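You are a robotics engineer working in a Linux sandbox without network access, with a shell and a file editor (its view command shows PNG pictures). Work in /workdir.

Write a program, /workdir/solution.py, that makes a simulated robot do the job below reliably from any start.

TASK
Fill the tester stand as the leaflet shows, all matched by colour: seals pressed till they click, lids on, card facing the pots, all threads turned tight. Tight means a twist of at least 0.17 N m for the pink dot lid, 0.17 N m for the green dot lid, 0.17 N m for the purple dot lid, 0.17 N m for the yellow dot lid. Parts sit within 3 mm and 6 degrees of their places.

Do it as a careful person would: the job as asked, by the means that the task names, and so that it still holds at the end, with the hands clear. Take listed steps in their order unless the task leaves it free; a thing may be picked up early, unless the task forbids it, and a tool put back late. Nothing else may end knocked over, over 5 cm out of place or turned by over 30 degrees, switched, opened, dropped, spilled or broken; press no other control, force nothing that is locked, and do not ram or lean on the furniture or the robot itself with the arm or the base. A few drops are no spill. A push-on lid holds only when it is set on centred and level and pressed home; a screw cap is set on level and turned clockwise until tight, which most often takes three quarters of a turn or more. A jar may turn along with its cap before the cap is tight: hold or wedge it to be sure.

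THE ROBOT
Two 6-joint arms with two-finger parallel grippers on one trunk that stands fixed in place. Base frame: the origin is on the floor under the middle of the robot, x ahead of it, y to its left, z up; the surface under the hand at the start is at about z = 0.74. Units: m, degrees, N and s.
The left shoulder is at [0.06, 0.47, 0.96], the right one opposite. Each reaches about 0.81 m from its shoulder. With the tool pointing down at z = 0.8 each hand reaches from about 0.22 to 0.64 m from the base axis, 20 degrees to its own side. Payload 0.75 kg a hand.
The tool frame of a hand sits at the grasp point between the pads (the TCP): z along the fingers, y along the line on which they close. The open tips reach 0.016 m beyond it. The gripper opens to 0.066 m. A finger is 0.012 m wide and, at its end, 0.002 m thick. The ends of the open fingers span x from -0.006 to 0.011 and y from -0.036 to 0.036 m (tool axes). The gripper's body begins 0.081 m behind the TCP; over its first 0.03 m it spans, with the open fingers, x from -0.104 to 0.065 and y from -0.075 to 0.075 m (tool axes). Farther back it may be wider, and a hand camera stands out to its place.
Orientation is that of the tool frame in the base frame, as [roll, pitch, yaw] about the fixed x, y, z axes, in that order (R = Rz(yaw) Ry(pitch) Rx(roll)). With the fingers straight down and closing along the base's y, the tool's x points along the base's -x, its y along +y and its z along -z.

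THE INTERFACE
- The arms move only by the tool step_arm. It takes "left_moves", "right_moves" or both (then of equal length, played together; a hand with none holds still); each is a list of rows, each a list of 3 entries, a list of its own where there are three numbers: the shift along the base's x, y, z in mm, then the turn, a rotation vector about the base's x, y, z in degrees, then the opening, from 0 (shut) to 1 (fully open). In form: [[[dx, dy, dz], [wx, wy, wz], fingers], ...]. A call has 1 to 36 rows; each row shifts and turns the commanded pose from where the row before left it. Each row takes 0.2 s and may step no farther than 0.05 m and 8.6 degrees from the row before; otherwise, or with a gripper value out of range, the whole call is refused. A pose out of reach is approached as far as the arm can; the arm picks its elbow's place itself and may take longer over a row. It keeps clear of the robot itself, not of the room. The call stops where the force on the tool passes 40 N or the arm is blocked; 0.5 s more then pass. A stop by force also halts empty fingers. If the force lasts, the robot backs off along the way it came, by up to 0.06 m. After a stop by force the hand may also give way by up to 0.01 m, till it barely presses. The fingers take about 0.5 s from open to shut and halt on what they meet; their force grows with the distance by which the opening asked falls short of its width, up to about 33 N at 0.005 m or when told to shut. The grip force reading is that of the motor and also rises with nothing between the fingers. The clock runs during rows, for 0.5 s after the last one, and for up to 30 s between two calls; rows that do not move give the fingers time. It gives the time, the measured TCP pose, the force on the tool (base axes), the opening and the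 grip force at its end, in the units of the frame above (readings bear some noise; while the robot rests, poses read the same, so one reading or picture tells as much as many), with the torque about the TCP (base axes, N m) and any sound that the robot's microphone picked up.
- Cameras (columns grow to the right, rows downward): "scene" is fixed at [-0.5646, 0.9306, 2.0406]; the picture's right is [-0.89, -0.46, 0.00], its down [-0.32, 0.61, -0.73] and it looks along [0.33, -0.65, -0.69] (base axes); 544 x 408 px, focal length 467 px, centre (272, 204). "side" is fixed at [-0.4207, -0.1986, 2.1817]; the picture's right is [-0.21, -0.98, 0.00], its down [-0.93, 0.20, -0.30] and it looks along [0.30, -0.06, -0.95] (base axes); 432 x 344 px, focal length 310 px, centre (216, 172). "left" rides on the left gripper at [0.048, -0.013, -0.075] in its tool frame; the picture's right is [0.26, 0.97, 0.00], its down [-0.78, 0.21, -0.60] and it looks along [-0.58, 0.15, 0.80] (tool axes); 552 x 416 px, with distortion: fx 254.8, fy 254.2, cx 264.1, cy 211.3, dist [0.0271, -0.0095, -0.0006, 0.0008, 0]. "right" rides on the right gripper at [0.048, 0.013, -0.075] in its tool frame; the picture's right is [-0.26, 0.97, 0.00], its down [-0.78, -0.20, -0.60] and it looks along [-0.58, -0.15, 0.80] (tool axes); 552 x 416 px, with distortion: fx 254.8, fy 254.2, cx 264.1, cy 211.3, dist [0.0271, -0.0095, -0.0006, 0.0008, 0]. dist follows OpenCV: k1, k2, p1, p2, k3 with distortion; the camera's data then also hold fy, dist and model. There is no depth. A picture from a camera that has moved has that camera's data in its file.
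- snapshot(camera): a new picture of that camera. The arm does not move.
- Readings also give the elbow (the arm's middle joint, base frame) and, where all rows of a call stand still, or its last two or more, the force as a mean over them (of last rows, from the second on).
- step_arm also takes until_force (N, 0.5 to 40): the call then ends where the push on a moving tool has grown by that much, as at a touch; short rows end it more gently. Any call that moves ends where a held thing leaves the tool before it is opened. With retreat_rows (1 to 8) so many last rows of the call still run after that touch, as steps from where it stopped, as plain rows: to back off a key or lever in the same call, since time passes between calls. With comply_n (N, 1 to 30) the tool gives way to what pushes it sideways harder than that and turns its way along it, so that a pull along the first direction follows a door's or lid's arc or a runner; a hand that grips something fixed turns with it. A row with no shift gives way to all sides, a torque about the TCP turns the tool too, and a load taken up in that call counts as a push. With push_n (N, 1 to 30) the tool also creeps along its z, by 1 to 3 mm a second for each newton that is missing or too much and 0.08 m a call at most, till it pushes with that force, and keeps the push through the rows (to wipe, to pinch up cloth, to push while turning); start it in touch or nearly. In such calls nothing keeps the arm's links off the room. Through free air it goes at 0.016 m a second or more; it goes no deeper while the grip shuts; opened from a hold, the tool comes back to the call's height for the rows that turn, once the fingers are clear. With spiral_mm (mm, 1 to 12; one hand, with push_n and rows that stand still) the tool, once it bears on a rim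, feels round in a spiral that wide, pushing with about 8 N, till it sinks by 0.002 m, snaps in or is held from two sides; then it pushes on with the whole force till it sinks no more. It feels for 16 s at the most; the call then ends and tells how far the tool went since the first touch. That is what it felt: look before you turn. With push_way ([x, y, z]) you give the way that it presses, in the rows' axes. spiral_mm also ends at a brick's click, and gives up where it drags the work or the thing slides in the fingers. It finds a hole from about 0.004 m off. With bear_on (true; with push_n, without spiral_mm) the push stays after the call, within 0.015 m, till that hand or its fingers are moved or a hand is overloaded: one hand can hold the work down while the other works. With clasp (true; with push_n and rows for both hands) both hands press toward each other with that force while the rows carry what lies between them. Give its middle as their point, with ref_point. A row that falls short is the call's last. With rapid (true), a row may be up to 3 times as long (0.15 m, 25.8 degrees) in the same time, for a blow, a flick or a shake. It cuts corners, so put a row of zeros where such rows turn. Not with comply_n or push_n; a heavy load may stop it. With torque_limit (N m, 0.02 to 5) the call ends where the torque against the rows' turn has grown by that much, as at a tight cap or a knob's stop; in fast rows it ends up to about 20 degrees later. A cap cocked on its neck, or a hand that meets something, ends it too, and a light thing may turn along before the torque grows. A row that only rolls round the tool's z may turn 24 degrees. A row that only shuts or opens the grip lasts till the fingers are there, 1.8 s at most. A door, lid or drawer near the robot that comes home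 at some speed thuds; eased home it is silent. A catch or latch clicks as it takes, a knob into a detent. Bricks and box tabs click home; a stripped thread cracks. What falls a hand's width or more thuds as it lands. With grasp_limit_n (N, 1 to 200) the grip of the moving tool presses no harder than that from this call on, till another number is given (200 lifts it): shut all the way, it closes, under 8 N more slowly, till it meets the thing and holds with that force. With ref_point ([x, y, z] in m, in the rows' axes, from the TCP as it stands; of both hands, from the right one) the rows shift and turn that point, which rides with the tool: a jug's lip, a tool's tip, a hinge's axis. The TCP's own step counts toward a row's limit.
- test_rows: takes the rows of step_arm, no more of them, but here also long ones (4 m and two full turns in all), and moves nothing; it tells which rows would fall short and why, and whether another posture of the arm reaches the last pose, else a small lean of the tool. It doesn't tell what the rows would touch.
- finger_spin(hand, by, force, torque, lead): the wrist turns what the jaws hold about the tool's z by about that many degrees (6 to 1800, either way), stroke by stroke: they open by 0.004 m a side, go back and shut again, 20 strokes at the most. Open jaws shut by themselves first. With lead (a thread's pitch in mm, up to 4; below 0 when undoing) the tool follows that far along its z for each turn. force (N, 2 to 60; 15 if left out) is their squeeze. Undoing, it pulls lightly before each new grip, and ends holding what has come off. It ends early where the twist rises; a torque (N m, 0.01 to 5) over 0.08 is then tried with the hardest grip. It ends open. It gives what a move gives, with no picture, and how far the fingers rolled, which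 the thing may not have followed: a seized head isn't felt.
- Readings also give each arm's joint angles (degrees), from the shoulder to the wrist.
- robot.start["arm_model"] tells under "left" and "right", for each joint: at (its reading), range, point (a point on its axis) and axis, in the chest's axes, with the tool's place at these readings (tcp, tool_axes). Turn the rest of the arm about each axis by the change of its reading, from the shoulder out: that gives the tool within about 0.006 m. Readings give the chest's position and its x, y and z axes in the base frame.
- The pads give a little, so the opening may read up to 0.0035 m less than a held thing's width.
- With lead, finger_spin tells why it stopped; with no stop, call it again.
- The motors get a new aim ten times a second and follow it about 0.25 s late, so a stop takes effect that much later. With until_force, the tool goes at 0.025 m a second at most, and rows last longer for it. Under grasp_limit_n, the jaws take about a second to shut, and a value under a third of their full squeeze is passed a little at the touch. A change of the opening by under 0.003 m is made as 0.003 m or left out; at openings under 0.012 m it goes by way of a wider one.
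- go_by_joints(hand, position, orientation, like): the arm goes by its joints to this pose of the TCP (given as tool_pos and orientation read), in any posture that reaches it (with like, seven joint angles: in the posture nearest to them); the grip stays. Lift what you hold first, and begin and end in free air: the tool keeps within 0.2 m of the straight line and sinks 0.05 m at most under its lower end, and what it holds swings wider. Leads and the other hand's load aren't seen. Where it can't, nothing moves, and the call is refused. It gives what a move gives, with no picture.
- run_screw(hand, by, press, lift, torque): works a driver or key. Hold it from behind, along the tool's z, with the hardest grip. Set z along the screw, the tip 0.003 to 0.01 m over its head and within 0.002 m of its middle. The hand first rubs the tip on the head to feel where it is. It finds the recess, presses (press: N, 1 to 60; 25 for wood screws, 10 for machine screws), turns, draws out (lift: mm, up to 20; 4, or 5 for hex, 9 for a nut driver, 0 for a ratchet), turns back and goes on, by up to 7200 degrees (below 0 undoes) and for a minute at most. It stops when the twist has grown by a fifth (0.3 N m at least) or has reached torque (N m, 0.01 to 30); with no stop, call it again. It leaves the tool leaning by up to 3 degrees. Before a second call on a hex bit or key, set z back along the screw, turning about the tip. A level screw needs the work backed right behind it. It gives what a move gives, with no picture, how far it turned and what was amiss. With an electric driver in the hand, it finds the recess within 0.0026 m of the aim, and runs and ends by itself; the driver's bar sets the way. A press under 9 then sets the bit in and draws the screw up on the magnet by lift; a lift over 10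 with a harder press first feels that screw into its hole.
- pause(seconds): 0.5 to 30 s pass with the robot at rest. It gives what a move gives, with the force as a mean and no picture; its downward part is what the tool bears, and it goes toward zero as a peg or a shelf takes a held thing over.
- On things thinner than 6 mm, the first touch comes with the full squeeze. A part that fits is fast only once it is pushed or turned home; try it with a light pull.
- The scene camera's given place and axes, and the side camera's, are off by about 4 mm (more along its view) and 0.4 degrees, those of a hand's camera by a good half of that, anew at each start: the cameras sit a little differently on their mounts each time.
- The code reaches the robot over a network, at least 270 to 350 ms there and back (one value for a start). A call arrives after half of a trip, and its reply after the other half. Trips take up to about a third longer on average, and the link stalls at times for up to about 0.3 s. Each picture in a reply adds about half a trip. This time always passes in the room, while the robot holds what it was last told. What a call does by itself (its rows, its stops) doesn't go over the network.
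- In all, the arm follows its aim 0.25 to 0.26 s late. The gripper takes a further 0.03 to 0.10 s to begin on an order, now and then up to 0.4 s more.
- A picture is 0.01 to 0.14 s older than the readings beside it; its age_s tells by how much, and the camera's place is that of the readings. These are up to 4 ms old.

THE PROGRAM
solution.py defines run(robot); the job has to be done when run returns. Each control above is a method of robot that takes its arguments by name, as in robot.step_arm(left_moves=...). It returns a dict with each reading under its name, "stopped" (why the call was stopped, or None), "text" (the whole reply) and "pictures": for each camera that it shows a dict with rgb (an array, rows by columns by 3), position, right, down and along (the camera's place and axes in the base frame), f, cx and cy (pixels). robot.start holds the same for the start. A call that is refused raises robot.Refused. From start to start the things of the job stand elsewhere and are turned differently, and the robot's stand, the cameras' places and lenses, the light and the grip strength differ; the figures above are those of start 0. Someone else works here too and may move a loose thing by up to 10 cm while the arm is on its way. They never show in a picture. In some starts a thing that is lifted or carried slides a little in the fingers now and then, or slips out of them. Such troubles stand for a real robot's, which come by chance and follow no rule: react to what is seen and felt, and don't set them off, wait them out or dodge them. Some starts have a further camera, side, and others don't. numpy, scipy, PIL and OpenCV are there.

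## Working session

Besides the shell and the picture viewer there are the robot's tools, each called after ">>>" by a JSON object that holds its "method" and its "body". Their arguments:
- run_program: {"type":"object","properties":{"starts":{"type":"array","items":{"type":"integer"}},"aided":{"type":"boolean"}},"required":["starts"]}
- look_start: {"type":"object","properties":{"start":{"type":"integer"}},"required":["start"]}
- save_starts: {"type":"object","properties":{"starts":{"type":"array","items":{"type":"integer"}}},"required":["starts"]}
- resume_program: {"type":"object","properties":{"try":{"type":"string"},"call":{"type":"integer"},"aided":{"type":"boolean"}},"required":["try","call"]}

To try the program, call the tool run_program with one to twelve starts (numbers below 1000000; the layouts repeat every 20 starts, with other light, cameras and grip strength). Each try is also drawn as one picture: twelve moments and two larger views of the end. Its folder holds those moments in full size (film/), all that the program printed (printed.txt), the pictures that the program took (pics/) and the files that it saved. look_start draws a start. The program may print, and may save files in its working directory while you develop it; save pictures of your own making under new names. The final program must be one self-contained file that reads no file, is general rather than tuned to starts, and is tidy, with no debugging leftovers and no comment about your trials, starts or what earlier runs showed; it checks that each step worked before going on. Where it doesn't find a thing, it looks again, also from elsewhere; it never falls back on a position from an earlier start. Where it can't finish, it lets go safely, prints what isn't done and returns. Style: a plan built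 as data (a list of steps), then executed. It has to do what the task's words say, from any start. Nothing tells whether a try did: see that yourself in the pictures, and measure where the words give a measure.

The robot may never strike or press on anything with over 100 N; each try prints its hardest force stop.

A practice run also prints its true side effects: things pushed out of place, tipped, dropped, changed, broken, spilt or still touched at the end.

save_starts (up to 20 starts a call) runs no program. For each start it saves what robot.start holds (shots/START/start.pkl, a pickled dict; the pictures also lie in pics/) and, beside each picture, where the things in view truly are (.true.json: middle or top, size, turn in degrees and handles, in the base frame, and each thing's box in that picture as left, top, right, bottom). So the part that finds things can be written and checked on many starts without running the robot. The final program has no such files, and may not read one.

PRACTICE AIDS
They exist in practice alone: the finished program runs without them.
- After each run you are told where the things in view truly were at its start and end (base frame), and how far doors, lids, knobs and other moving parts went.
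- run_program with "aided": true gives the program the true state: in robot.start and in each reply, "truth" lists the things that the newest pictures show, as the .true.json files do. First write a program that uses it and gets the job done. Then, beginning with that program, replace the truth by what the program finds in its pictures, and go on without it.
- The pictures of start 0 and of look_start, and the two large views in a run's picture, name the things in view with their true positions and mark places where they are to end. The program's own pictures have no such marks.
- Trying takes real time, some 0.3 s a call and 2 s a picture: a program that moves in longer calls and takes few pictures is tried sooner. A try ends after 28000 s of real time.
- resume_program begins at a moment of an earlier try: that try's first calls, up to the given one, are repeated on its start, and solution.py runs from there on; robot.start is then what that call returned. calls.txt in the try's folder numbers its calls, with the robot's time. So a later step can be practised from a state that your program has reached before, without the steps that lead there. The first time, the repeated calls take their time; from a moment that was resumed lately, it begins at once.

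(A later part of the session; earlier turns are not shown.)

```bash
cd /workdir/w; cat vis.py
```

```text
# ---------------------------------------------------------------- the things

TABLE, TRAY_FLOOR = 0.74, 0.744
COLOURS = ('pink', 'green', 'purple', 'yellow')
MATERIALS = COLOURS + ('wood', 'grey', 'dark', 'black', 'ground', 'vague')
WOOD, GREY, DARK, _, GROUND, VAGUE = range(len(COLOURS), len(MATERIALS))
CHROMA = np.array([[1, -1, 0], [1, 1, -2]]) / np.sqrt([[2], [6]])
HUES = np.array([[0.45, 0.17], [-0.42, 0.03], [0.18, -0.33], [0.16, 0.73],
                 [0.14, 0.35], [0.02, 0.05], [0.2, 0.35], [0.1, 0.2], [0.06, 0.17], [0, 0]])
TABLE_HUE = np.array([0.07, 0.23])
BRIGHTNESS = np.array([0, 0, 0, 0, 0, 0, -0.45, -1.0, 0, 0])

DECK, WELL_FLOOR, RAIL_TOP, FILM = 0.0198, 0.0123, 0.0283, 1e-5
WELLS = {colour: np.array([(k - 1.5) * 0.074, -0.0074, WELL_FLOOR]) for k, colour in enumerate(COLOURS)}
SLOT, TAG_Y = np.array([0.0, 0.047, WELL_FLOOR]), -0.0445
PATCH = {'pot': (0.025, 0.03, 0.1), 'seal': (0.006, 0.028, 0.06), 'lid': (0.024, 0.022, 0.048)}
POSTURES = [rz(heading) @ ry(tilt) for tilt, count in ((0, 1), (20, 8), (42, 12), (66, 16), (90, 18), (145, 8), (180, 1))
            for heading in np.arange(count) * 360 / count]


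class Solid:
    """An upright cylinder (a radius) or box (two half sizes). A hollow one is cut out of those listed before it."""

    def __init__(self, material, size, low, high, at=(0, 0), hollow=False):
        self.material, self.hollow = MATERIALS.index(material), hollow
        self.radius = size if np.isscalar(size) else None
        self.centre = np.array([at[0], at[1], (low + high) / 2])
        self.half = np.r_[np.broadcast_to(size, 2), (high - low) / 2]

    def span(self, eye, rays):
        """How far along each ray it enters and leaves."""
        eye = eye - self.centre
        with np.errstate(all='ignore'):
            a, b = (-self.half - eye) / rays, (self.half - eye) / rays
            near, far = np.minimum(a, b).max(1), np.maximum(a, b).min(1)
            if self.radius:
                square, linear = (rays[:, :2] ** 2).sum(1), rays[:, :2] @ eye[:2]
                root = np.sqrt(linear ** 2 - square * (eye[:2] @ eye[:2] - self.radius ** 2))
                near, far = np.maximum(near, (-linear - root) / square), np.minimum(far, (-linear + root) / square)
        return near, far

    def outline(self, eye):
        """Pairs of neighbouring points along its edges, as seen from the eye."""
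        if self.radius:
            def rim(degrees, z):
                return np.c_[self.radius * np.cos(np.radians(degrees)), self.radius * np.sin(np.radians(degrees)), z + 0 * degrees]
            towards = eye - self.centre
            side = np.degrees(np.arccos(min(self.radius / (norm(towards[:2]) + 1e-9), 1)))
            ring = np.arange(0, 360, 6.0)
            pairs = [np.stack([rim(ring, z), rim(ring + 0.1, z)], 1) for z in (-self.half[2], self.half[2])]
            lines = [(rim(np.array([bearing(towards) + s]), 0)[0], 2) for s in (-side, side)]
        else:
            pairs = []
            lines = [(np.roll([0, a, b], axis) * self.half, axis) for axis in range(3) for a in (-1, 1) for b in (-1, 1)]
        for middle, axis in lines:
            count = int(min(self.half[axis] / 0.001, 20 + self.half[axis] / 0.006))
            steps = (2 * np.arange(count) + 1.0 - count) / max(count, 1) * self.half[axis]
            pairs.append(middle + (steps[:, None] + [0, 1e-4])[..., None] * np.eye(3)[axis])
        return np.concatenate(pairs) + self.centre

    def distance(self, points):
        d = np.abs(points - self.centre)
        d = np.c_[norm(d[:, :2], axis=1) - self.radius, d[:, 2] - self.half[2]] if self.radius else d - self.half
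        return norm(np.maximum(d, 0), axis=1) + np.minimum(d.max(1), 0)


def solids_of(kind, colour):
    """The shape of a thing, above the middle of its underside."""
    if kind == 'pot':
        return [Solid(colour, 0.0241, 0.013, 0.03), Solid(colour, 0.0212, 0.03, 0.042), Solid('vague', 0.0241, 0, 0.013),
                Solid(colour, 0.0188, 0.03, 0.042 + FILM, hollow=True), Solid('grey', 0.0188, 0.03, 0.0328), Solid(colour, 0.0241, -FILM, 0)]
    if kind == 'seal':
        return [Solid(colour, 0.0209, 0.0047, 0.0063), Solid(colour, 0.0065, 0.0063, 0.016)]
    if kind == 'lid':
        return [Solid('grey', 0.0247, 0, 0.024), Solid(colour, 0.0168, 0.024, 0.024 + FILM)]
    if kind == 'card':
        return [Solid('dark', (0.075, 0.001), 0.012, 0.1), Solid('vague', (0.075, 0.001), 0, 0.012),
                Solid('black', (0.075, FILM), 0.08, 0.1, (0, -0.001)), Solid('wood', (0.075, 0.001), 0.1, 0.1 + FILM)]
    solids = [Solid('wood', (0.15, 0.055), 0, DECK), Solid('dark', (0.15, 0.008), DECK, RAIL_TOP, SLOT)]
    for tag, well in WELLS.items():
        solids += [Solid(tag, (0.018, 0.006), DECK, DECK + FILM, (well[0], TAG_Y)),
                   Solid('dark', 0.025, WELL_FLOOR - FILM, DECK + FILM, well, hollow=True),
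                   Solid('wood', 0.0251, WELL_FLOOR - 0.001, WELL_FLOOR, well)]
    return solids


class Thing:
    def __init__(self, kind, colour=None):
        self.kind, self.colour, self.solids = kind, colour, solids_of(kind, colour)
        self.name = f'{colour} {kind}' if colour else kind
        self.p, self.R, self.astray = None, np.eye(3), False
        self.foot = np.array([-0.075 * (kind == 'card'), 0, 0])

    def local(self, points):
        return (points - self.p) @ self.R

    def world(self, points):
        return np.asarray(points) @ self.R.T + self.p

    @property
    def yaw(self):
        return bearing(self.R[:, 0])

    def lowest(self):
        return min(self.world(solid.outline(UP))[..., 2].min() for solid in self.solids)


def displace(things, shift, spin, pivot):
    for thing in things:
        thing.p, thing.R = spin @ (thing.p - pivot) + pivot + shift, spin @ thing.R


def first_hits(things, eye, rays):
    """The material that each ray meets first (table or tray where it meets nothing), and after how many of its lengths."""
    nearest, seen = np.full(len(rays), np.inf), np.full(len(rays), GROUND)
    for thing in things:
        origin, ways = thing.local(eye), rays @ thing.R
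        depth, material = np.full(len(rays), np.inf), seen.copy()
        for solid in thing.solids:
            near, far = solid.span(origin, ways)
            hit = (near <= depth) & (depth < far) if solid.hollow else (0 < near) & (near < far) & (near < depth)
            depth[hit], material[hit] = (far if solid.hollow else near)[hit], solid.material
        seen, nearest = np.where(depth < nearest, material, seen), np.minimum(depth, nearest)
    return seen, nearest


def contrast(a, b):
    """The step in log colour from material a to b: in hue beside a colour, in brightness beside a dark part."""
    coloured = np.minimum(a, b) < WOOD
    steps = np.where(coloured[:, None], (HUES[b] - HUES[a]) @ CHROMA, (BRIGHTNESS[b] - BRIGHTNESS[a])[:, None])
    return steps * (np.maximum(a, b) < VAGUE)[:, None]


# ---------------------------------------------------------------- the hand cameras

def nominal_mount(hand):
    side = -1 if hand == 'left' else 1
    right, along = np.array([-side * 0.2561, 0.9666, 0]), np.array([-0.5769, -side * 0.1528, 0.8024])
    return np.array([0.048, side * 0.013, -0.075]), Rotation.from_matrix(np.c_[right, np.cross(along, right), along]).as_matrix()


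def finger_edges(width):
    """Pairs of points on the fingers' outlines (tool axes), so ordered that the finger lies to their right in a picture."""
    pairs = []
    for s in (-1, 1):
        for a, b, count in (([0.01295, 0.01241, -0.00613], [0.00842, 0.00329, 0.01587], 14), ([0.0069, 0, 0.01587], [0.0004, 0, 0.01587], 8),
                            ([-0.00106, 0, 0.01587], [-0.01547, 0.00397, -0.02413], 16)):
            t = (np.arange(count)[:, None] + 0.5) / count + [0, -s * 1e-3]
            pairs.append((a + t[..., None] * np.subtract(b, a) + [0, width / 2, 0]) * [1, s, 1])
    return np.concatenate(pairs)


class View:
    """A hand camera's picture, with the place of the camera and the part that the fingers hide."""

    def __init__(self, picture, p, R, mount, width, cast=np.zeros(3)):
        self.picture = picture
        self.rgb = cv2.GaussianBlur(picture['rgb'].astype(np.float32), (0, 0), 0.8) + 12
        self.log = np.float32(np.log(cv2.GaussianBlur(self.rgb, (0, 0), 1.0)) - cast)
        self.K = np.array([[picture['f'], 0, picture['cx']], [0, picture['fy'], picture['cy']], [0, 0, 1]])
        self.eye, self.axes = p + R @ mount[0], R @ mount[1]
        self.clear = np.ones(self.rgb.shape[:2], np.float32)
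        finger = np.array([[0.0088, -0.0002, 0.0162], [-0.0013, -0.0002, 0.0162], [0.0088, 0.0036, 0.0162],
                           [0.025, 0.038, -0.046], [-0.034, 0.002, -0.075], [-0.02, 0.07, -0.075]])
        for s in (-1, 1) if width is not None else ():
            corners = self.pixels((finger + [0, width / 2, 0]) * [1, s, 1] @ R.T + p)
            cv2.fillConvexPoly(self.clear, cv2.convexHull(corners.astype(np.int32)), 0)
        self.clear = cv2.erode(self.clear, np.ones((5, 5)), borderValue=0)

    def pixels(self, points):
        c = (points - self.eye) @ self.axes
        x, y = (c[..., k] / np.maximum(c[..., 2], 0.002) for k in (0, 1))
        k1, k2, p1, p2, k3 = self.picture['dist']
        r2 = np.minimum(x * x + y * y, 3)
        scale = 1 + r2 * (k1 + r2 * (k2 + r2 * k3))
        bent = np.stack([x * scale + 2 * p1 * x * y + p2 * (r2 + 2 * x * x), y * scale + p1 * (r2 + 2 * y * y) + 2 * p2 * x * y], -1)
        return np.clip(bent * self.K.diagonal()[:2] + self.K[:2, 2], -2e4, 2e4)

    def on_plane(self, pixel, z):
        ray = self.axes @ np.r_[cv2.undistortPoints(np.float64([[pixel]]), self.K, np.float64(self.picture['dist']))[0, 0], 1]
        return self.eye + ray * (z - self.eye[2]) / min(ray[2], -0.05)

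    @staticmethod
    def sample(image, pixels):
        return cv2.remap(image, pixels.astype(np.float32), None, cv2.INTER_LINEAR)

    def normals(self, pairs):
        tangent = np.diff(self.pixels(pairs), axis=1)[:, 0]
        return tangent[:, ::-1] * [-1, 1] / (norm(tangent, axis=1, keepdims=True) + 1e-12)

    def edges(self, body, others):
        """Points on the body's edges that should show in the picture, their normals there and the colour step across them."""
        pairs = np.concatenate([thing.world(solid.outline(thing.local(self.eye))) for thing in body for solid in thing.solids])
        pairs = pairs[self.sample(self.clear, self.pixels(pairs[:, :1]))[:, 0] > 0.99] if len(pairs) else pairs
        rays = pairs[:, 0] - self.eye
        across = np.cross(rays, pairs[:, 1] - pairs[:, 0])
        across *= (norm(rays, axis=1) / (norm(across, axis=1) + 1e-15) / self.K[0, 0])[:, None]
        seen = first_hits(body + others, self.eye, np.concatenate([rays + across * k for k in (-1.5, -0.1, 0.1, 1.5)]))[0].reshape(4, -1)
        steps = contrast(seen[1], seen[2])
        keep = (seen[0] == seen[1]) & (seen[2] == seen[3]) & steps.any(1)
        return pairs[keep, 0], self.normals(pairs[keep]), steps[keep]

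    def search(self, points, normals, steps, reach):
        """Where each edge is met along its normal, and how strongly: 1 is the expected step."""
        along = np.arange(-reach - 2, reach + 2.1, 0.5)
        pixels = self.pixels(points)
        lines = pixels[:, None] + along[:, None] * normals[:, None]
        profile = self.sample(self.rgb, lines)
        profile = (profile / (profile.mean(1, keepdims=True) + 1e-6) * (steps / (steps ** 2).sum(1, keepdims=True))[:, None]).sum(2)
        clear = self.sample(self.clear, lines) > 0.99
        slope = 1.6 * (profile[:, 4:] - profile[:, :-4]) * (clear[:, 4:] & clear[:, :-4])
        before, peak, after, along = slope[:, :-2], slope[:, 1:-1], slope[:, 2:], along[3:-3]
        peaks = np.maximum(peak, 0) * (peak >= before) * (peak > after)
        best = np.arange(len(points)), (np.sqrt(peaks) * np.exp(-0.5 * (along / reach) ** 2)).argmax(1)
        offset = along[best[1]] + np.clip(0.25 * (before - after)[best] / np.minimum((before - 2 * peak + after)[best], -1e-9), -0.5, 0.5)
        return pixels + offset[:, None] * normals, peaks[best]

    def slide(self, points, normals, steps, shifts):
        """The one of the shifts at which the edges fit the picture best."""
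        some = slice(None, None, len(points) // 160 + 1)
        pixels, score = self.pixels(points[some] + shifts[:, None]), 0
        sides = [pixels + k * normals[some] for k in (-3, 3)]
        score = ((self.sample(self.log, sides[1]) - self.sample(self.log, sides[0])) * steps[some]).sum(2) / (steps[some] ** 2).sum(1)
        score = np.clip(score, -0.3, 0.6) * (self.sample(self.clear, sides[0]) * self.sample(self.clear, sides[1]) > 0.99)
        return shifts[score.sum(1).argmax()]

    def fit(self, model, pivot, freedom, reaches=(7, 4, 3, 3)):
        """Fits a rigid motion about the pivot to the edges that model(shift, spin) gives.

        The columns of freedom are the likely motions (m, degrees). Returns the motion and the share of edges found.
        """
        x, support = np.zeros(freedom.shape[1]), 0.0
        for reach in reaches:
            motion = freedom @ x
            points, normals, steps = model(motion[:3], turn(motion[3:]))
            if len(points) < 12:
                return motion, 0.0
            found, strength = self.search(points, normals, steps, reach)
            pixels = self.pixels(points)
            miss = ((found - pixels) * normals).sum(1)
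            slopes = np.array([((self.pixels(points + 1e-3 * (f[:3] + np.cross(np.radians(f[3:]), points - pivot))) - pixels) * normals).sum(1)
                               for f in freedom.T]).T / 1e-3
            change, tolerance = np.zeros_like(x), np.clip(0.001 * self.K[0, 0] / norm(points - self.eye, axis=1), 1.3, 2.2)
            for k in range(8):
                weight = np.clip(2.5 * strength - 0.25, 0, 1) / (1 + ((miss - slopes @ change) / np.maximum(reach * 0.8 ** k, tolerance)) ** 2) ** 2 / 4
                change = np.linalg.solve(slopes.T @ (slopes * weight[:, None]) + np.eye(len(x)), slopes.T @ (weight * miss) - x)
            x += change
            met = (strength > 0.2) & (np.abs(miss - slopes @ change) < tolerance)
            by_hue = steps.sum(1) ** 2 < 1e-6
            support = min(met[group].sum() / max(group.sum(), 45) for group in (by_hue, ~by_hue) if group.mean() > 0.25)
        return freedom @ x, support

    def match(self, body, others, pivot, freedom, within=0.0):
        """Moves the body to where the picture shows it, searching so far over the table first. Returns as fit does."""
        if within:
            edges = self.edges(body, others)
            if len(edges[0]) < 12:
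                return np.zeros(6), 0.0
            step = max(0.009 * norm(edges[0].mean(0) - self.eye), within / 20)
            grid = np.arange(-(within // step), within // step + 1) * step
            displace(body, self.slide(*edges, np.array([[x, y, 0] for x in grid for y in grid])), np.eye(3), pivot)
        start = [(thing.p, thing.R) for thing in body]

        def model(shift, spin):
            for thing, pose in zip(body, start):
                thing.p, thing.R = pose
            displace(body, shift, spin, pivot)
            return self.edges(body, others)

        motion, support = self.fit(model, pivot, freedom)
        model(motion[:3], turn(motion[3:]))
        return motion, support

    def rings(self, centre, *radii):
        """The log colours along level circles, as far as all of them are in sight."""
        circle = np.array([rz(angle)[0] for angle in range(0, 360, 15)])
        pixels = self.pixels(centre + np.multiply.outer(radii, circle))
        return self.sample(self.log, pixels)[:, (self.sample(self.clear, pixels) > 0.99).all(0)]

    def shows_lid(self, lid):
        """Whether the coloured dot has a bright ring round it."""
        ring, dot = self.rings(lid.world(UP * 0.024), 0.0205, 0.012).mean(2)
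        return (ring - dot > -0.08).sum() > len(ring) / 2

    def shows_seal(self, seal):
        """Whether the seal's colour covers the soap in the pot."""
        hue = HUES[MATERIALS.index(seal.colour)] - HUES[GREY]
        strength = (self.rings(seal.world(UP * 0.005), 0.008, 0.012, 0.016) @ CHROMA.T - HUES[GREY]) @ hue / (hue @ hue)
        return (strength > 0.52).sum() > 0.85 * max(strength.size, 36)

    def colour_cast(self):
        """How far the colours are off, judged by the table, which is the largest bright surface."""
        hues, brightness = self.log @ CHROMA.T, self.log.mean(2)
        usable = (self.clear > 0) & (self.picture['rgb'].max(2) < 250)
        hues = hues[usable & (brightness > np.percentile(brightness[usable], 75) - 0.3)]
        return (np.median(hues[np.abs(hues[:, 1] - np.percentile(hues[:, 1], 60)) < 0.06], axis=0) - TABLE_HUE) @ CHROMA

    def labels(self):
        """The nearest material by hue for each pixel, or -1 where it is hidden or too dark to tell."""
        label = norm((self.log @ CHROMA.T)[:, :, None] - HUES[:DARK], axis=3).argmin(2)
        return np.where((self.clear > 0) & (self.rgb.max(2) > 45), label, -1)

    def blobs(self, colour, z, least, most):
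        """The middles of the patches of that colour whose size on the plane at z lies between the given widths."""
        _, _, boxes, _ = cv2.connectedComponentsWithStats(np.uint8(self.labels() == MATERIALS.index(colour)))
        middles = []
        for left, top, wide, high, area in boxes[1:]:
            middle = self.on_plane((left + wide / 2 - 0.5, top + high / 2 - 0.5), z)
            if area > 15 and least < max(wide, high) * ((middle - self.eye) @ self.axes[:, 2]) / self.K[0, 0] < most:
                middles.append(middle)
        return middles

    def guesses(self, thing, others):
        """Poses, best first, in which a thing that may lie any way up would cover a stray patch of its colour."""
        colour, labels, guess, found = MATERIALS.index(thing.colour), self.labels(), Thing(thing.kind, thing.colour), []
        steps = np.linspace(-0.048, 0.048, 41)
        for middle in self.blobs(thing.colour, TABLE + 0.03, 0.018, 0.14):
            rays = middle - self.eye + np.array([[x, y, 0] for x in steps for y in steps]) @ self.axes.T
            shown, visible = (self.sample(np.float32(mask), self.pixels(self.eye + rays[None]))[0] > 0.5 for mask in (labels == colour, labels >= 0))
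            known, depth = first_hits(others, self.eye, rays)
            rays, shown, depth = (values[visible & (known != colour)] for values in (rays, shown, depth))
            for guess.R, level in itertools.product(POSTURES, (0.0, 0.02, 0.045)) if shown.sum() > 40 else ():
                ray = rays[shown].mean(0)
                for _ in range(2):
                    guess.p = self.eye + ray * (TABLE + level + 0.018 - self.eye[2]) / min(ray[2], -0.05) - guess.R[:, 2] * PATCH[thing.kind][0]
                    seen, near = first_hits([guess], self.eye, rays)
                    covered = np.isin(seen, (colour, VAGUE)) & (near < depth + 0.03)
                    ray = ray + rays[shown].mean(0) - rays[covered if covered.any() else shown].mean(0)
                found.append(((covered & shown).sum() / (covered | shown).sum(), guess.p, guess.R))
        return [pose for overlap, *pose in sorted(found, key=lambda entry: -entry[0])[:10] if overlap > 0.5]
```

```bash
cd /workdir/w; sed -n 1,420p job.py
```

```text
# ---------------------------------------------------------------- the hands

TIP = np.array([0.0037, 0.0, 0.016])
PAD = np.array([0.0033, 0.0, 0.010])
CLEAR_HEIGHT, CARRY_HEIGHT, FREE_HEIGHT = 0.822, 0.85, 0.875


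def attitude(heading, tilt=0.0, sideways=0.0):
    """Fingers down with the camera behind them, tipped out along the heading and then to its left."""
    return rz(heading) @ ry(-tilt) @ turn([sideways, 0, 0]) @ DOWN


def hand_points(width):
    """Points on the outside of the fingers and on the front of the gripper's body, in tool axes."""
    fingers = [[x, s * (width / 2 + y), 0.016 - back] for s in (-1, 1) for back in np.arange(0.001, 0.08, 0.008)
               for x in (0.0085 + 0.21 * back, -0.001 - 0.36 * back) for y in (0, 0.0033 + 0.42 * back)]
    return np.array(fingers + [[x, y, -0.081] for x in np.linspace(-0.104, 0.065, 8) for y in np.linspace(-0.075, 0.075, 7)])


class Hand(Arm):
    """An arm with its camera, in true poses: it learns from its pictures how far the readings are off."""

    def __init__(self, robot, hand):
        super().__init__(robot, hand)
        self.mount, self.mount_shifts, self.cast = nominal_mount(hand), [], None
        self.lean, self.roll, self.rise = np.zeros(3), 0.0, 0.0
        self.held, self.hold, self.source = None, None, None
        self.parked = False

    def radial(self, p):
        return bearing(p - SHOULDER[self.hand])

    def leaning(self, p):
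        return turn(rz(self.radial(p)) @ self.lean)

    def pose(self):
        return self.p + UP * self.rise, self.leaning(self.p) @ self.R @ rz(self.roll)

    def reading(self, p, R):
        return p - UP * self.rise, self.leaning(p).T @ R @ rz(-self.roll)

    def reaches(self, p, R, spare=0.0):
        p, R = self.reading(p, R)
        if not 0.2 < norm(p - HAND * R[:, 2] - SHOULDER[self.hand]) < 0.595 - spare:
            return False
        q = inverse(self.hand, p, R)
        return q[1] < 68.5 and abs(q[3]) < 110 and 20 < q[4] < 122 and abs(q[5]) < 165

    def go(self, p, R, step=0.04, **options):
        self.parked = False
        arrived = self.move(*self.reading(p, R), step, **options)
        self.carry()
        if not arrived and self.stopped:
            raise Trouble(f'the {self.hand} hand was {self.stopped}')

    def lever(self):
        """The point that fine moves are meant for, in tool axes: the foot of what is held, or else the fingertips."""
        return self.hold[0] + self.hold[1] @ self.held.foot if self.held else TIP

    def miss(self, p, R):
        here, axes = self.pose()
        return p - here + (R - axes) @ self.lever()

    def nudge(self, p, R):
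        """Corrects the place sideways, by the wrist alone."""
        self.trim([self.reading(p, R)], (3, 4, 5), self.lever())
        self.carry()

    def feel(self, points, R, push=0.0):
        """Goes through points close by, by the wrist and the shoulder's lift, and ends with a push downward."""
        self.trim([self.reading(p, R) for p in points], (1, 3, 4, 5), self.lever(), push=(0, 0, -push), learn=False)
        self.carry()

    def lower(self, p, R, rows, push):
        self.feel(np.linspace(p - UP * self.miss(p, R)[2], p, rows + 1)[1:], R, push)

    def feel_in(self, p, R):
        """Lowers what is held, and circles lightly if it lands on a rim. Returns how far above its place it stays."""
        self.lower(p, R, 4, 2)
        for radius in (0.002, 0.004):
            if -self.miss(p, R)[2] > 0.003:
                self.feel([p + rz(angle) @ [radius, 0, 0] for angle in range(0, 360, 45)] + [p], R, 3)
        return -self.miss(p, R)[2]

    def free_height(self):
        return FREE_HEIGHT if not self.held else CLEAR_HEIGHT + 1.1 * self.hold[0][2]

    def rise_to(self, z):
        p, R = self.pose()
        if p[2] < z - 0.004:
            self.go(at_height(p, z), R, 0.025, push=(0, 0, 0))
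        if self.adrift:
            self.regain()

    def travel(self, p, R, **options):
        """Up to a free height, across, and down to the pose."""
        if norm((p - self.pose()[0])[:2]) > 0.03:
            height = max(p[2] + 0.01, self.free_height())
            self.rise_to(height)
            self.go(at_height(p, height), R, **options)
        self.go(p, R, 0.012, **options)
        if norm(p - self.pose()[0]) > 0.012:
            self.regain()
            self.go(p, R, 0.012)

    def settle(self, p, R, way):
        """Arrives slowly along the way, which leaves the joints on a known side of their friction."""
        self.go(p - 0.012 * way, R, 0.012)
        self.go(p, R, 0.006)
        self.nudge(p, R)

    def roll_to(self, angle):
        """Rolls the wrist alone."""
        count = int(abs(angle - self.q[5]) / 22) + 1
        self.play([np.r_[self.q[:5], roll] for roll in np.linspace(self.q[5], angle, count + 1)[1:]], learn=False)

    def park(self):
        if not self.parked:
            p, R = SHOULDER[self.hand] + [0.27, 0, 0.02], attitude(0)
            if self.command is None:
                self.start_at(p, R)
            else:
                self.rise_to(self.free_height())
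                self.go(p, R, 0.048, opening=None if self.held else 1.0)
            self.parked = True

    def take_hold(self, thing):
        p, R = self.pose()
        self.held, self.hold = thing, ((thing.p - p) @ R, R.T @ thing.R)

    def still_holds(self):
        if self.held and self.width < 0.2 * GRIP[self.held.kind][2]:
            self.held.p, self.held.R, self.held.astray = at_height(self.held.p, TRAY_FLOOR), rz(self.held.yaw), True
            self.held = None
        return self.held is not None

    def carry(self):
        if self.held:
            p, R = self.pose()
            self.held.p, self.held.R = p + R @ self.hold[0], R @ self.hold[1]

    def look(self):
        picture = self.robot.snapshot(camera=self.hand)['pictures'][self.hand]
        if len(self.mount_shifts) < 3 and self.width > 0.065:
            self.find_mount(picture)
        if self.cast is None:
            self.cast = View(picture, *self.pose(), self.mount, self.width).colour_cast()
        return View(picture, *self.pose(), self.mount, self.width, self.cast)

    def find_mount(self, picture):
        """Finds where the camera really sits from the outlines of the open fingers."""
        place, axes = nominal_mount(self.hand)
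        view, pairs = View(picture, np.zeros(3), np.eye(3), (place, axes), None), finger_edges(self.width)
        normals, steps, grid = view.normals(pairs), np.full((len(pairs), 3), -0.6), np.arange(-8, 9) / 1000
        shift = view.slide(pairs[:, 0], normals, steps, np.array([[x, y, z] for x in grid for y in grid for z in grid[::2]]))
        motion, support = view.fit(lambda more, _: (pairs[:, 0] + shift + more, normals, steps), np.zeros(3), np.eye(6)[:, :3] * 0.003)
        if support > 0.8:
            self.mount_shifts.append(shift + motion[:3])
            self.mount = (place - np.median(self.mount_shifts, axis=0), axes)

    def overlook(self, point, heading=None, distance=0.36, least_tilt=0):
        """Looks at a point from above, so that it shows just clear of the fingertips."""
        heading = self.radial(point) if heading is None else heading
        for tilt in range(least_tilt, 50, 5):
            R = attitude(heading, tilt)
            p = point - R @ (self.mount[0] + distance * np.array([-0.35, 0, 0.94]))
            if self.reaches(p, R, 0.01):
                self.rise_to(self.free_height())
                self.go(p, R, 0.048, opening=None if self.held else 1.0)
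                return self.look()


# ---------------------------------------------------------------- the job

GRIP = {'pot': (0.024, 1.0, 0.048), 'seal': (0.0145, 0.5, 0.013), 'lid': (0.013, 1.0, 0.049), 'card': (0.08, 0.45, 0.002)}
KINDS = ('pot', 'seal', 'lid')
TIGHT = 0.17
SEAT = {'pot': (0.0, 0.008), 'seal': (0.038, 0.004), 'lid': (0.036, 0.007)}
SLOTTED = np.diag([0.005, 0.0003, 0.004, 4, 4, 0.2])
STAND_YAW, CARD_SLANT = -90.0, 9.0
LOOSE, UNSETTLED = np.diag([0.005, 0.005, 0.003, 0, 0, 0]), np.diag([0.003, 0.003, 0.003, 4, 4, 0])
TUMBLED = np.diag([0.008, 0.008, 0.008, 12, 12, 12])
LEANING, SLIDING = np.diag([0.005, 0.005, 0.002, 2, 2, 3]), np.diag([0.002, 0.0004, 0.002, 0.5, 2.5, 0])
SPOTS = np.array([[0.48, 0.0], [0.42, 0.28], [0.42, -0.28], [0.34, 0.0], [0.54, 0.26], [0.54, -0.26], [0.6, 0.0],
                  [0.34, 0.2], [0.34, -0.2], [0.4, 0.42], [0.4, -0.42], [0.5, 0.13], [0.5, -0.13]])


class Job:
    def __init__(self, robot):
        self.hands = [Hand(robot, name) for name in SHOULDER]
        self.stand, self.card = Thing('stand'), Thing('card')
        self.parts = {(kind, colour): Thing(kind, colour) for kind in KINDS for colour in COLOURS}
        self.seated, self.survey_views, self.pick_ups = [], [], Counter()
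        self.berth, self.free_spots, self.stand_seen_by = None, None, None

    def use(self, hand):
        for other in self.hands:
            if other is not hand or hand.command is None:
                other.park()
        return hand

    def use_at_stand(self, hand):
        """The hands' errors differ, so each goes by where it has seen the stand itself."""
        if self.stand_seen_by is not hand:
            self.find(self.stand, hand)
        return self.use(hand)

    def nearest_hand(self, p):
        return min(self.hands, key=lambda hand: norm(p[:2] - SHOULDER[hand.hand][:2]))

    def others(self, *but):
        return [thing for thing in (self.stand, self.card, *self.parts.values()) if thing.p is not None and thing not in but]

    # ------------------------------------------------------------ seeing

    def body(self, thing):
        return [thing] + (self.seated if thing is self.stand else [])

    def locate(self, view, thing, freedom, within=0.0, seeds=None, pivot=None, enough=0.55, ample=0.75):
        """Fits the thing to the picture from each seed pose and keeps the best fit, if it is good enough."""
        body = self.body(thing)
        best = (enough, None, [(part.p, part.R) for part in body])
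        for p, R in [(thing.p, thing.R)] if seeds is None else seeds:
            if thing.p is not None:
                displace(body[1:], p - thing.p, R @ thing.R.T, thing.p)
            thing.p, thing.R = p, R
            motion, support = view.match(body, self.others(*body), p if pivot is None else pivot, freedom, within)
            if support > best[0]:
                best = (support, motion, [(part.p, part.R) for part in body])
            if support > ample:
                break
        for part, pose in zip(body, best[2]):
            part.p, part.R = pose
        return best[1]

    def kind_at(self, view, colour, point):
        """Which kind of loose thing, if any, fits a patch of colour."""
        if self.stand.p is not None and first_hits(self.body(self.stand), view.eye, point[None] - view.eye)[0][0] != GROUND:
            return None
        for kind in ('lid', 'seal', 'pot'):
            thing = Thing(kind, colour)
            thing.p = at_height(view.on_plane(view.pixels(point), TRAY_FLOOR + PATCH[kind][0]), TRAY_FLOOR)
            if view.match([thing], [], thing.p, LOOSE, 0.02)[1] > (0.7 if kind == 'pot' else 0.8) and (kind != 'lid' or view.shows_lid(thing)):
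                return kind

    def seeds(self, view, thing):
        """Poses from which to fit a thing: where it was last seen, and where patches of its colours suggest."""
        last = thing.p
        if last is not None and not thing.astray:
            yield last, thing.R
        if thing is self.stand:
            tags = [(well[0], tag) for colour, well in WELLS.items() for tag in view.blobs(colour, TABLE + DECK, 0.015, 0.05)]
            for (x, a), (x2, b) in itertools.combinations(tags, 2):
                if x2 > x and abs(norm(b - a) - (x2 - x)) < 0.012:
                    R = rz(bearing(b - a))
                    yield (a + b) / 2 - R @ [(x + x2) / 2, TAG_Y, DECK], R
        elif thing is self.card:
            yield from ((at_height(self.whereabouts(thing) if last is None else last, TRAY_FLOOR), rz(STAND_YAW + yaw)) for yaw in (0, -8, 8, -16, 16))
        else:
            height, least, most = PATCH[thing.kind]
            for p in view.blobs(thing.colour, TRAY_FLOOR + height, least, most):
                if min(norm((p - shoulder)[:2]) for shoulder in SHOULDER.values()) < 0.7:
                    if self.kind_at(view, thing.colour, p) == thing.kind:
                        yield at_height(p, TRAY_FLOOR), np.eye(3)

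    def whereabouts(self, thing):
        """Where a thing was last seen, or else where things of its kind are likely to be."""
        if thing.p is not None:
            return thing.p[:2]
        if thing is self.card:
            return np.median([self.parts['pot', colour].p[:2] for colour in COLOURS], axis=0) + [0.11, 0]
        return SPOTS[0 if thing is self.stand else 1 if thing.kind == 'pot' else 2]

    def see(self, hand, view, thing):
        """Finds the thing in the picture. The stand also tells how the hand really leans and how high it is."""
        if thing is self.card:
            return any(self.locate(view, thing, LEANING, within, self.seeds(view, thing), enough=0.62) is not None for within in (0.02, 0.1))
        if thing is not self.stand:
            return (thing.astray and self.see_astray(view, thing)) or self.locate(
                view, thing, LOOSE, 0.02, self.seeds(view, thing), enough=0.65, ample=0.8) is not None
        p = hand.pose()[0]
        if self.locate(view, thing, np.diag([0.01, 0.01, 0.003, 1.5, 1.5, 4]), 0.02, self.seeds(view, thing), p) is None:
            return False
        level = turn(rotvec(rz(thing.yaw) @ thing.R.T))
        drop = UP * (TABLE - (level @ (thing.p - p) + p)[2])
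        displace(self.body(thing), drop, level, p)
        view.eye, view.axes = level @ (view.eye - p) + p + drop, level @ view.axes
        hand.lean, hand.rise = hand.lean + rz(-hand.radial(p)) @ rotvec(level), hand.rise + drop[2]
        hand.carry()
        self.stand_seen_by = hand
        return True

    def see_astray(self, view, thing):
        """Finds a round thing that may have fallen, and may lie at any height and any way up."""
        seeds = [(thing.p, thing.R)] * (thing.p is not None) + view.guesses(thing, self.others(thing))
        return self.locate(view, thing, TUMBLED, 0.008, seeds, enough=0.62, ample=0.95) is not None

    def find(self, thing, hand=None):
        """Looks for a thing where it was last seen, then all over the table."""
        around = self.whereabouts(thing)
        for spot in [around] + [spot for spot in sorted(SPOTS, key=lambda spot: norm(spot - around)) if norm(spot - around) > 0.02]:
            looker = self.use(hand or self.nearest_hand(spot))
            view = looker.overlook(at_height(spot, TABLE), least_tilt=20 * (thing is self.card))
            if view and self.see(looker, view, thing):
                return view
        thing.astray = thing.kind in KINDS
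        raise Trouble(f'the {thing.name} is nowhere to be seen')

    def survey(self):
        for hand in self.hands:
            self.find(self.stand, hand)
            self.find_roll(hand)
            self.survey_views.append(hand.overlook(np.array([0.33, SHOULDER[hand.hand][1] / 6, TABLE]), 0, 0.4))
            wanted = [thing for (kind, _), thing in self.parts.items() if (kind == 'pot') == (hand.hand == 'left')]
            while wanted:
                view = self.find(wanted.pop(0), hand)
                self.survey_views.append(view)
                wanted = [thing for thing in wanted if not self.see(hand, view, thing)]
            if self.card.p is None:
                self.find(self.card, hand)

    def find_roll(self, hand):
        """Finds how far the hand is turned from its reading, by how the stand moves between two pictures."""
        heading, middle, sights = hand.radial(self.stand.p), self.stand.p, []
        for side in (0.08, -0.08, 0.04, -0.04):
            view = hand.overlook(middle + rz(heading) @ [0, side, 0], heading, 0.33)
            if view and self.see(hand, view, self.stand):
                sights.append((hand.pose()[0], self.stand.p))
                moved, slipped = np.subtract(sights[-1], sights[0])
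                if norm(moved) > 0.07 and norm(slipped) < 0.17 * norm(moved):
                    error = wrap(bearing(moved) - bearing(moved - slipped))
                    hand.roll -= error
                    displace([self.stand], 0, rz(error), hand.pose()[0])
                    return
        raise Trouble('the stand could not be sighted from two places')

    # ------------------------------------------------------------ the stand

    def free_table(self, grid):
        """Which points of the table the survey showed as bare wood or under the stand."""
        votes = 0
        for view in self.survey_views:
            warmth, brightness = view.log @ CHROMA[1], view.log.mean(2)
            bright = (view.clear > 0) & (brightness > np.percentile(brightness[view.clear > 0], 75) - 0.55)
            wood = bright & (np.abs(warmth - np.percentile(warmth[bright], 60) - 0.02) < 0.12)
            votes = votes + view.sample(np.float32(np.where(wood, 1.0, -0.9) * view.clear), view.pixels(grid))
        return (votes > 0) | (np.abs(self.stand.local(grid)[..., :2]) < [0.158, 0.065]).all(-1)

    def choose_berth(self):
        """The free place for the stand from which the wells are least far for both arms."""
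        cell = 0.004
        grid = np.stack(np.meshgrid(np.arange(0.16, 0.7, cell), np.arange(-0.36, 0.36, cell), [TABLE], indexing='ij'), -1)[:, :, 0]
        taken = np.float32(~self.free_table(grid))
        self.free_spots = grid[::10, ::10][cv2.blur(taken, (23, 23))[::10, ::10] < 0.1]
        crowding = sum(cv2.blur(taken, (int(long / cell) | 1, int(wide / cell) | 1)) for long, wide in ((0.305, 0.105), (0.33, 0.11)))
        far = np.max([norm(grid + rz(STAND_YAW) @ well - shoulder, axis=2) for well in WELLS.values() for shoulder in SHOULDER.values()], axis=0)
        return grid.reshape(-1, 3)[(far + 0.8 * crowding).argmin()]

    def stand_route(self):
        """Poses (place, yaw) by which the stand comes to its berth; it turns in the middle between the trays."""
        p, yaw = self.stand.p, self.stand.yaw
        change = wrap(STAND_YAW - yaw)
        turning_place = self.berth + [0.085, 0, 0]
        corners = [(p, yaw)] + [(turning_place, yaw), (turning_place, yaw + 0.8 * change)] * int(abs(change) > 20) + [(self.berth, yaw + change)]
        route = [(p, yaw)]
        for (a, first), (b, last) in zip(corners, corners[1:]):
            count = int(max(norm(b - a) / 0.008, abs(last - first) / 4)) + 1
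            route += [(a + (b - a) * k / count, first + (last - first) * k / count) for k in range(1, count + 1)]
        return route

    @staticmethod
    def stand_grip(place, yaw, along, facing, tilt, sideways):
        """The pose of fingers that hold the wood between two wells."""
        R = attitude(yaw + facing, tilt, sideways)
        depth = 0.005 * np.sin(np.radians(tilt)) + 0.012 * abs(np.sin(np.radians(sideways)))
        return place + rz(yaw) @ [along, WELLS['pink'][1], WELL_FLOOR + depth] - R @ TIP, R

    def bring_stand(self):
        if self.berth is None:
            self.berth = self.choose_berth()
        for _ in range(8):
            if norm(self.stand.p - self.berth) < 0.012 and abs(wrap(self.stand.yaw - STAND_YAW)) < 5:
                return
            self.drag_stand()
        raise Trouble('the stand does not come within reach')

    def drag_stand(self):
        def way(hand, grip):
            poses = (self.stand_grip(*pose, *grip) for pose in self.stand_route())
            return list(itertools.takewhile(lambda pose: hand.reaches(*pose), poses))

        def merit(choice):
            hand, (along, _, tilt, sideways) = choice
            poses = way(*choice)
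            if not poses or not hand.reaches(poses[0][0] - 0.045 * poses[0][1][:, 2], poses[0][1], 0.004):
                return -np.inf
            room = min(self.clearance(*pose, 0.05, self.stand) for pose in poses[::4])
            return len(poses) - (tilt / 12) ** 2 - abs(sideways) / 3 - abs(along) * 50 - 2000 * max(0, 0.01 - room)

        hand, grip = max(itertools.product(self.hands, itertools.product((0, -0.074, 0.074), (90, -90), range(0, 41, 10), (0, 8, -8))), key=merit)
        if merit((hand, grip)) == -np.inf:
            raise Trouble('no hand reaches the stand')

        def pose():
            return self.stand_grip(self.stand.p, self.stand.yaw, *grip)

        self.approach(self.use_at_stand(hand), self.stand, pose, 0.75)
        hand.settle(*pose(), pose()[1][:, 2])
        hand.go(*pose(), push=(0, 0, -4))
        self.close(hand, 0.0235)
        poses = way(hand, grip) or [pose()]
        p, R = poses[-1]
        if hand.play([inverse(hand.hand, *hand.reading(*pose)) for pose in poses]):
            hand.go(p + 0.7 * at_height(p - hand.pose()[0], 0), R, 0.005)
        hand.play([hand.q], push=(0, 0, 0), learn=False)
        self.stand.p = at_height(hand.pose()[0], TABLE)
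        hand.grip(0.7)
        self.find(self.stand, hand)
```

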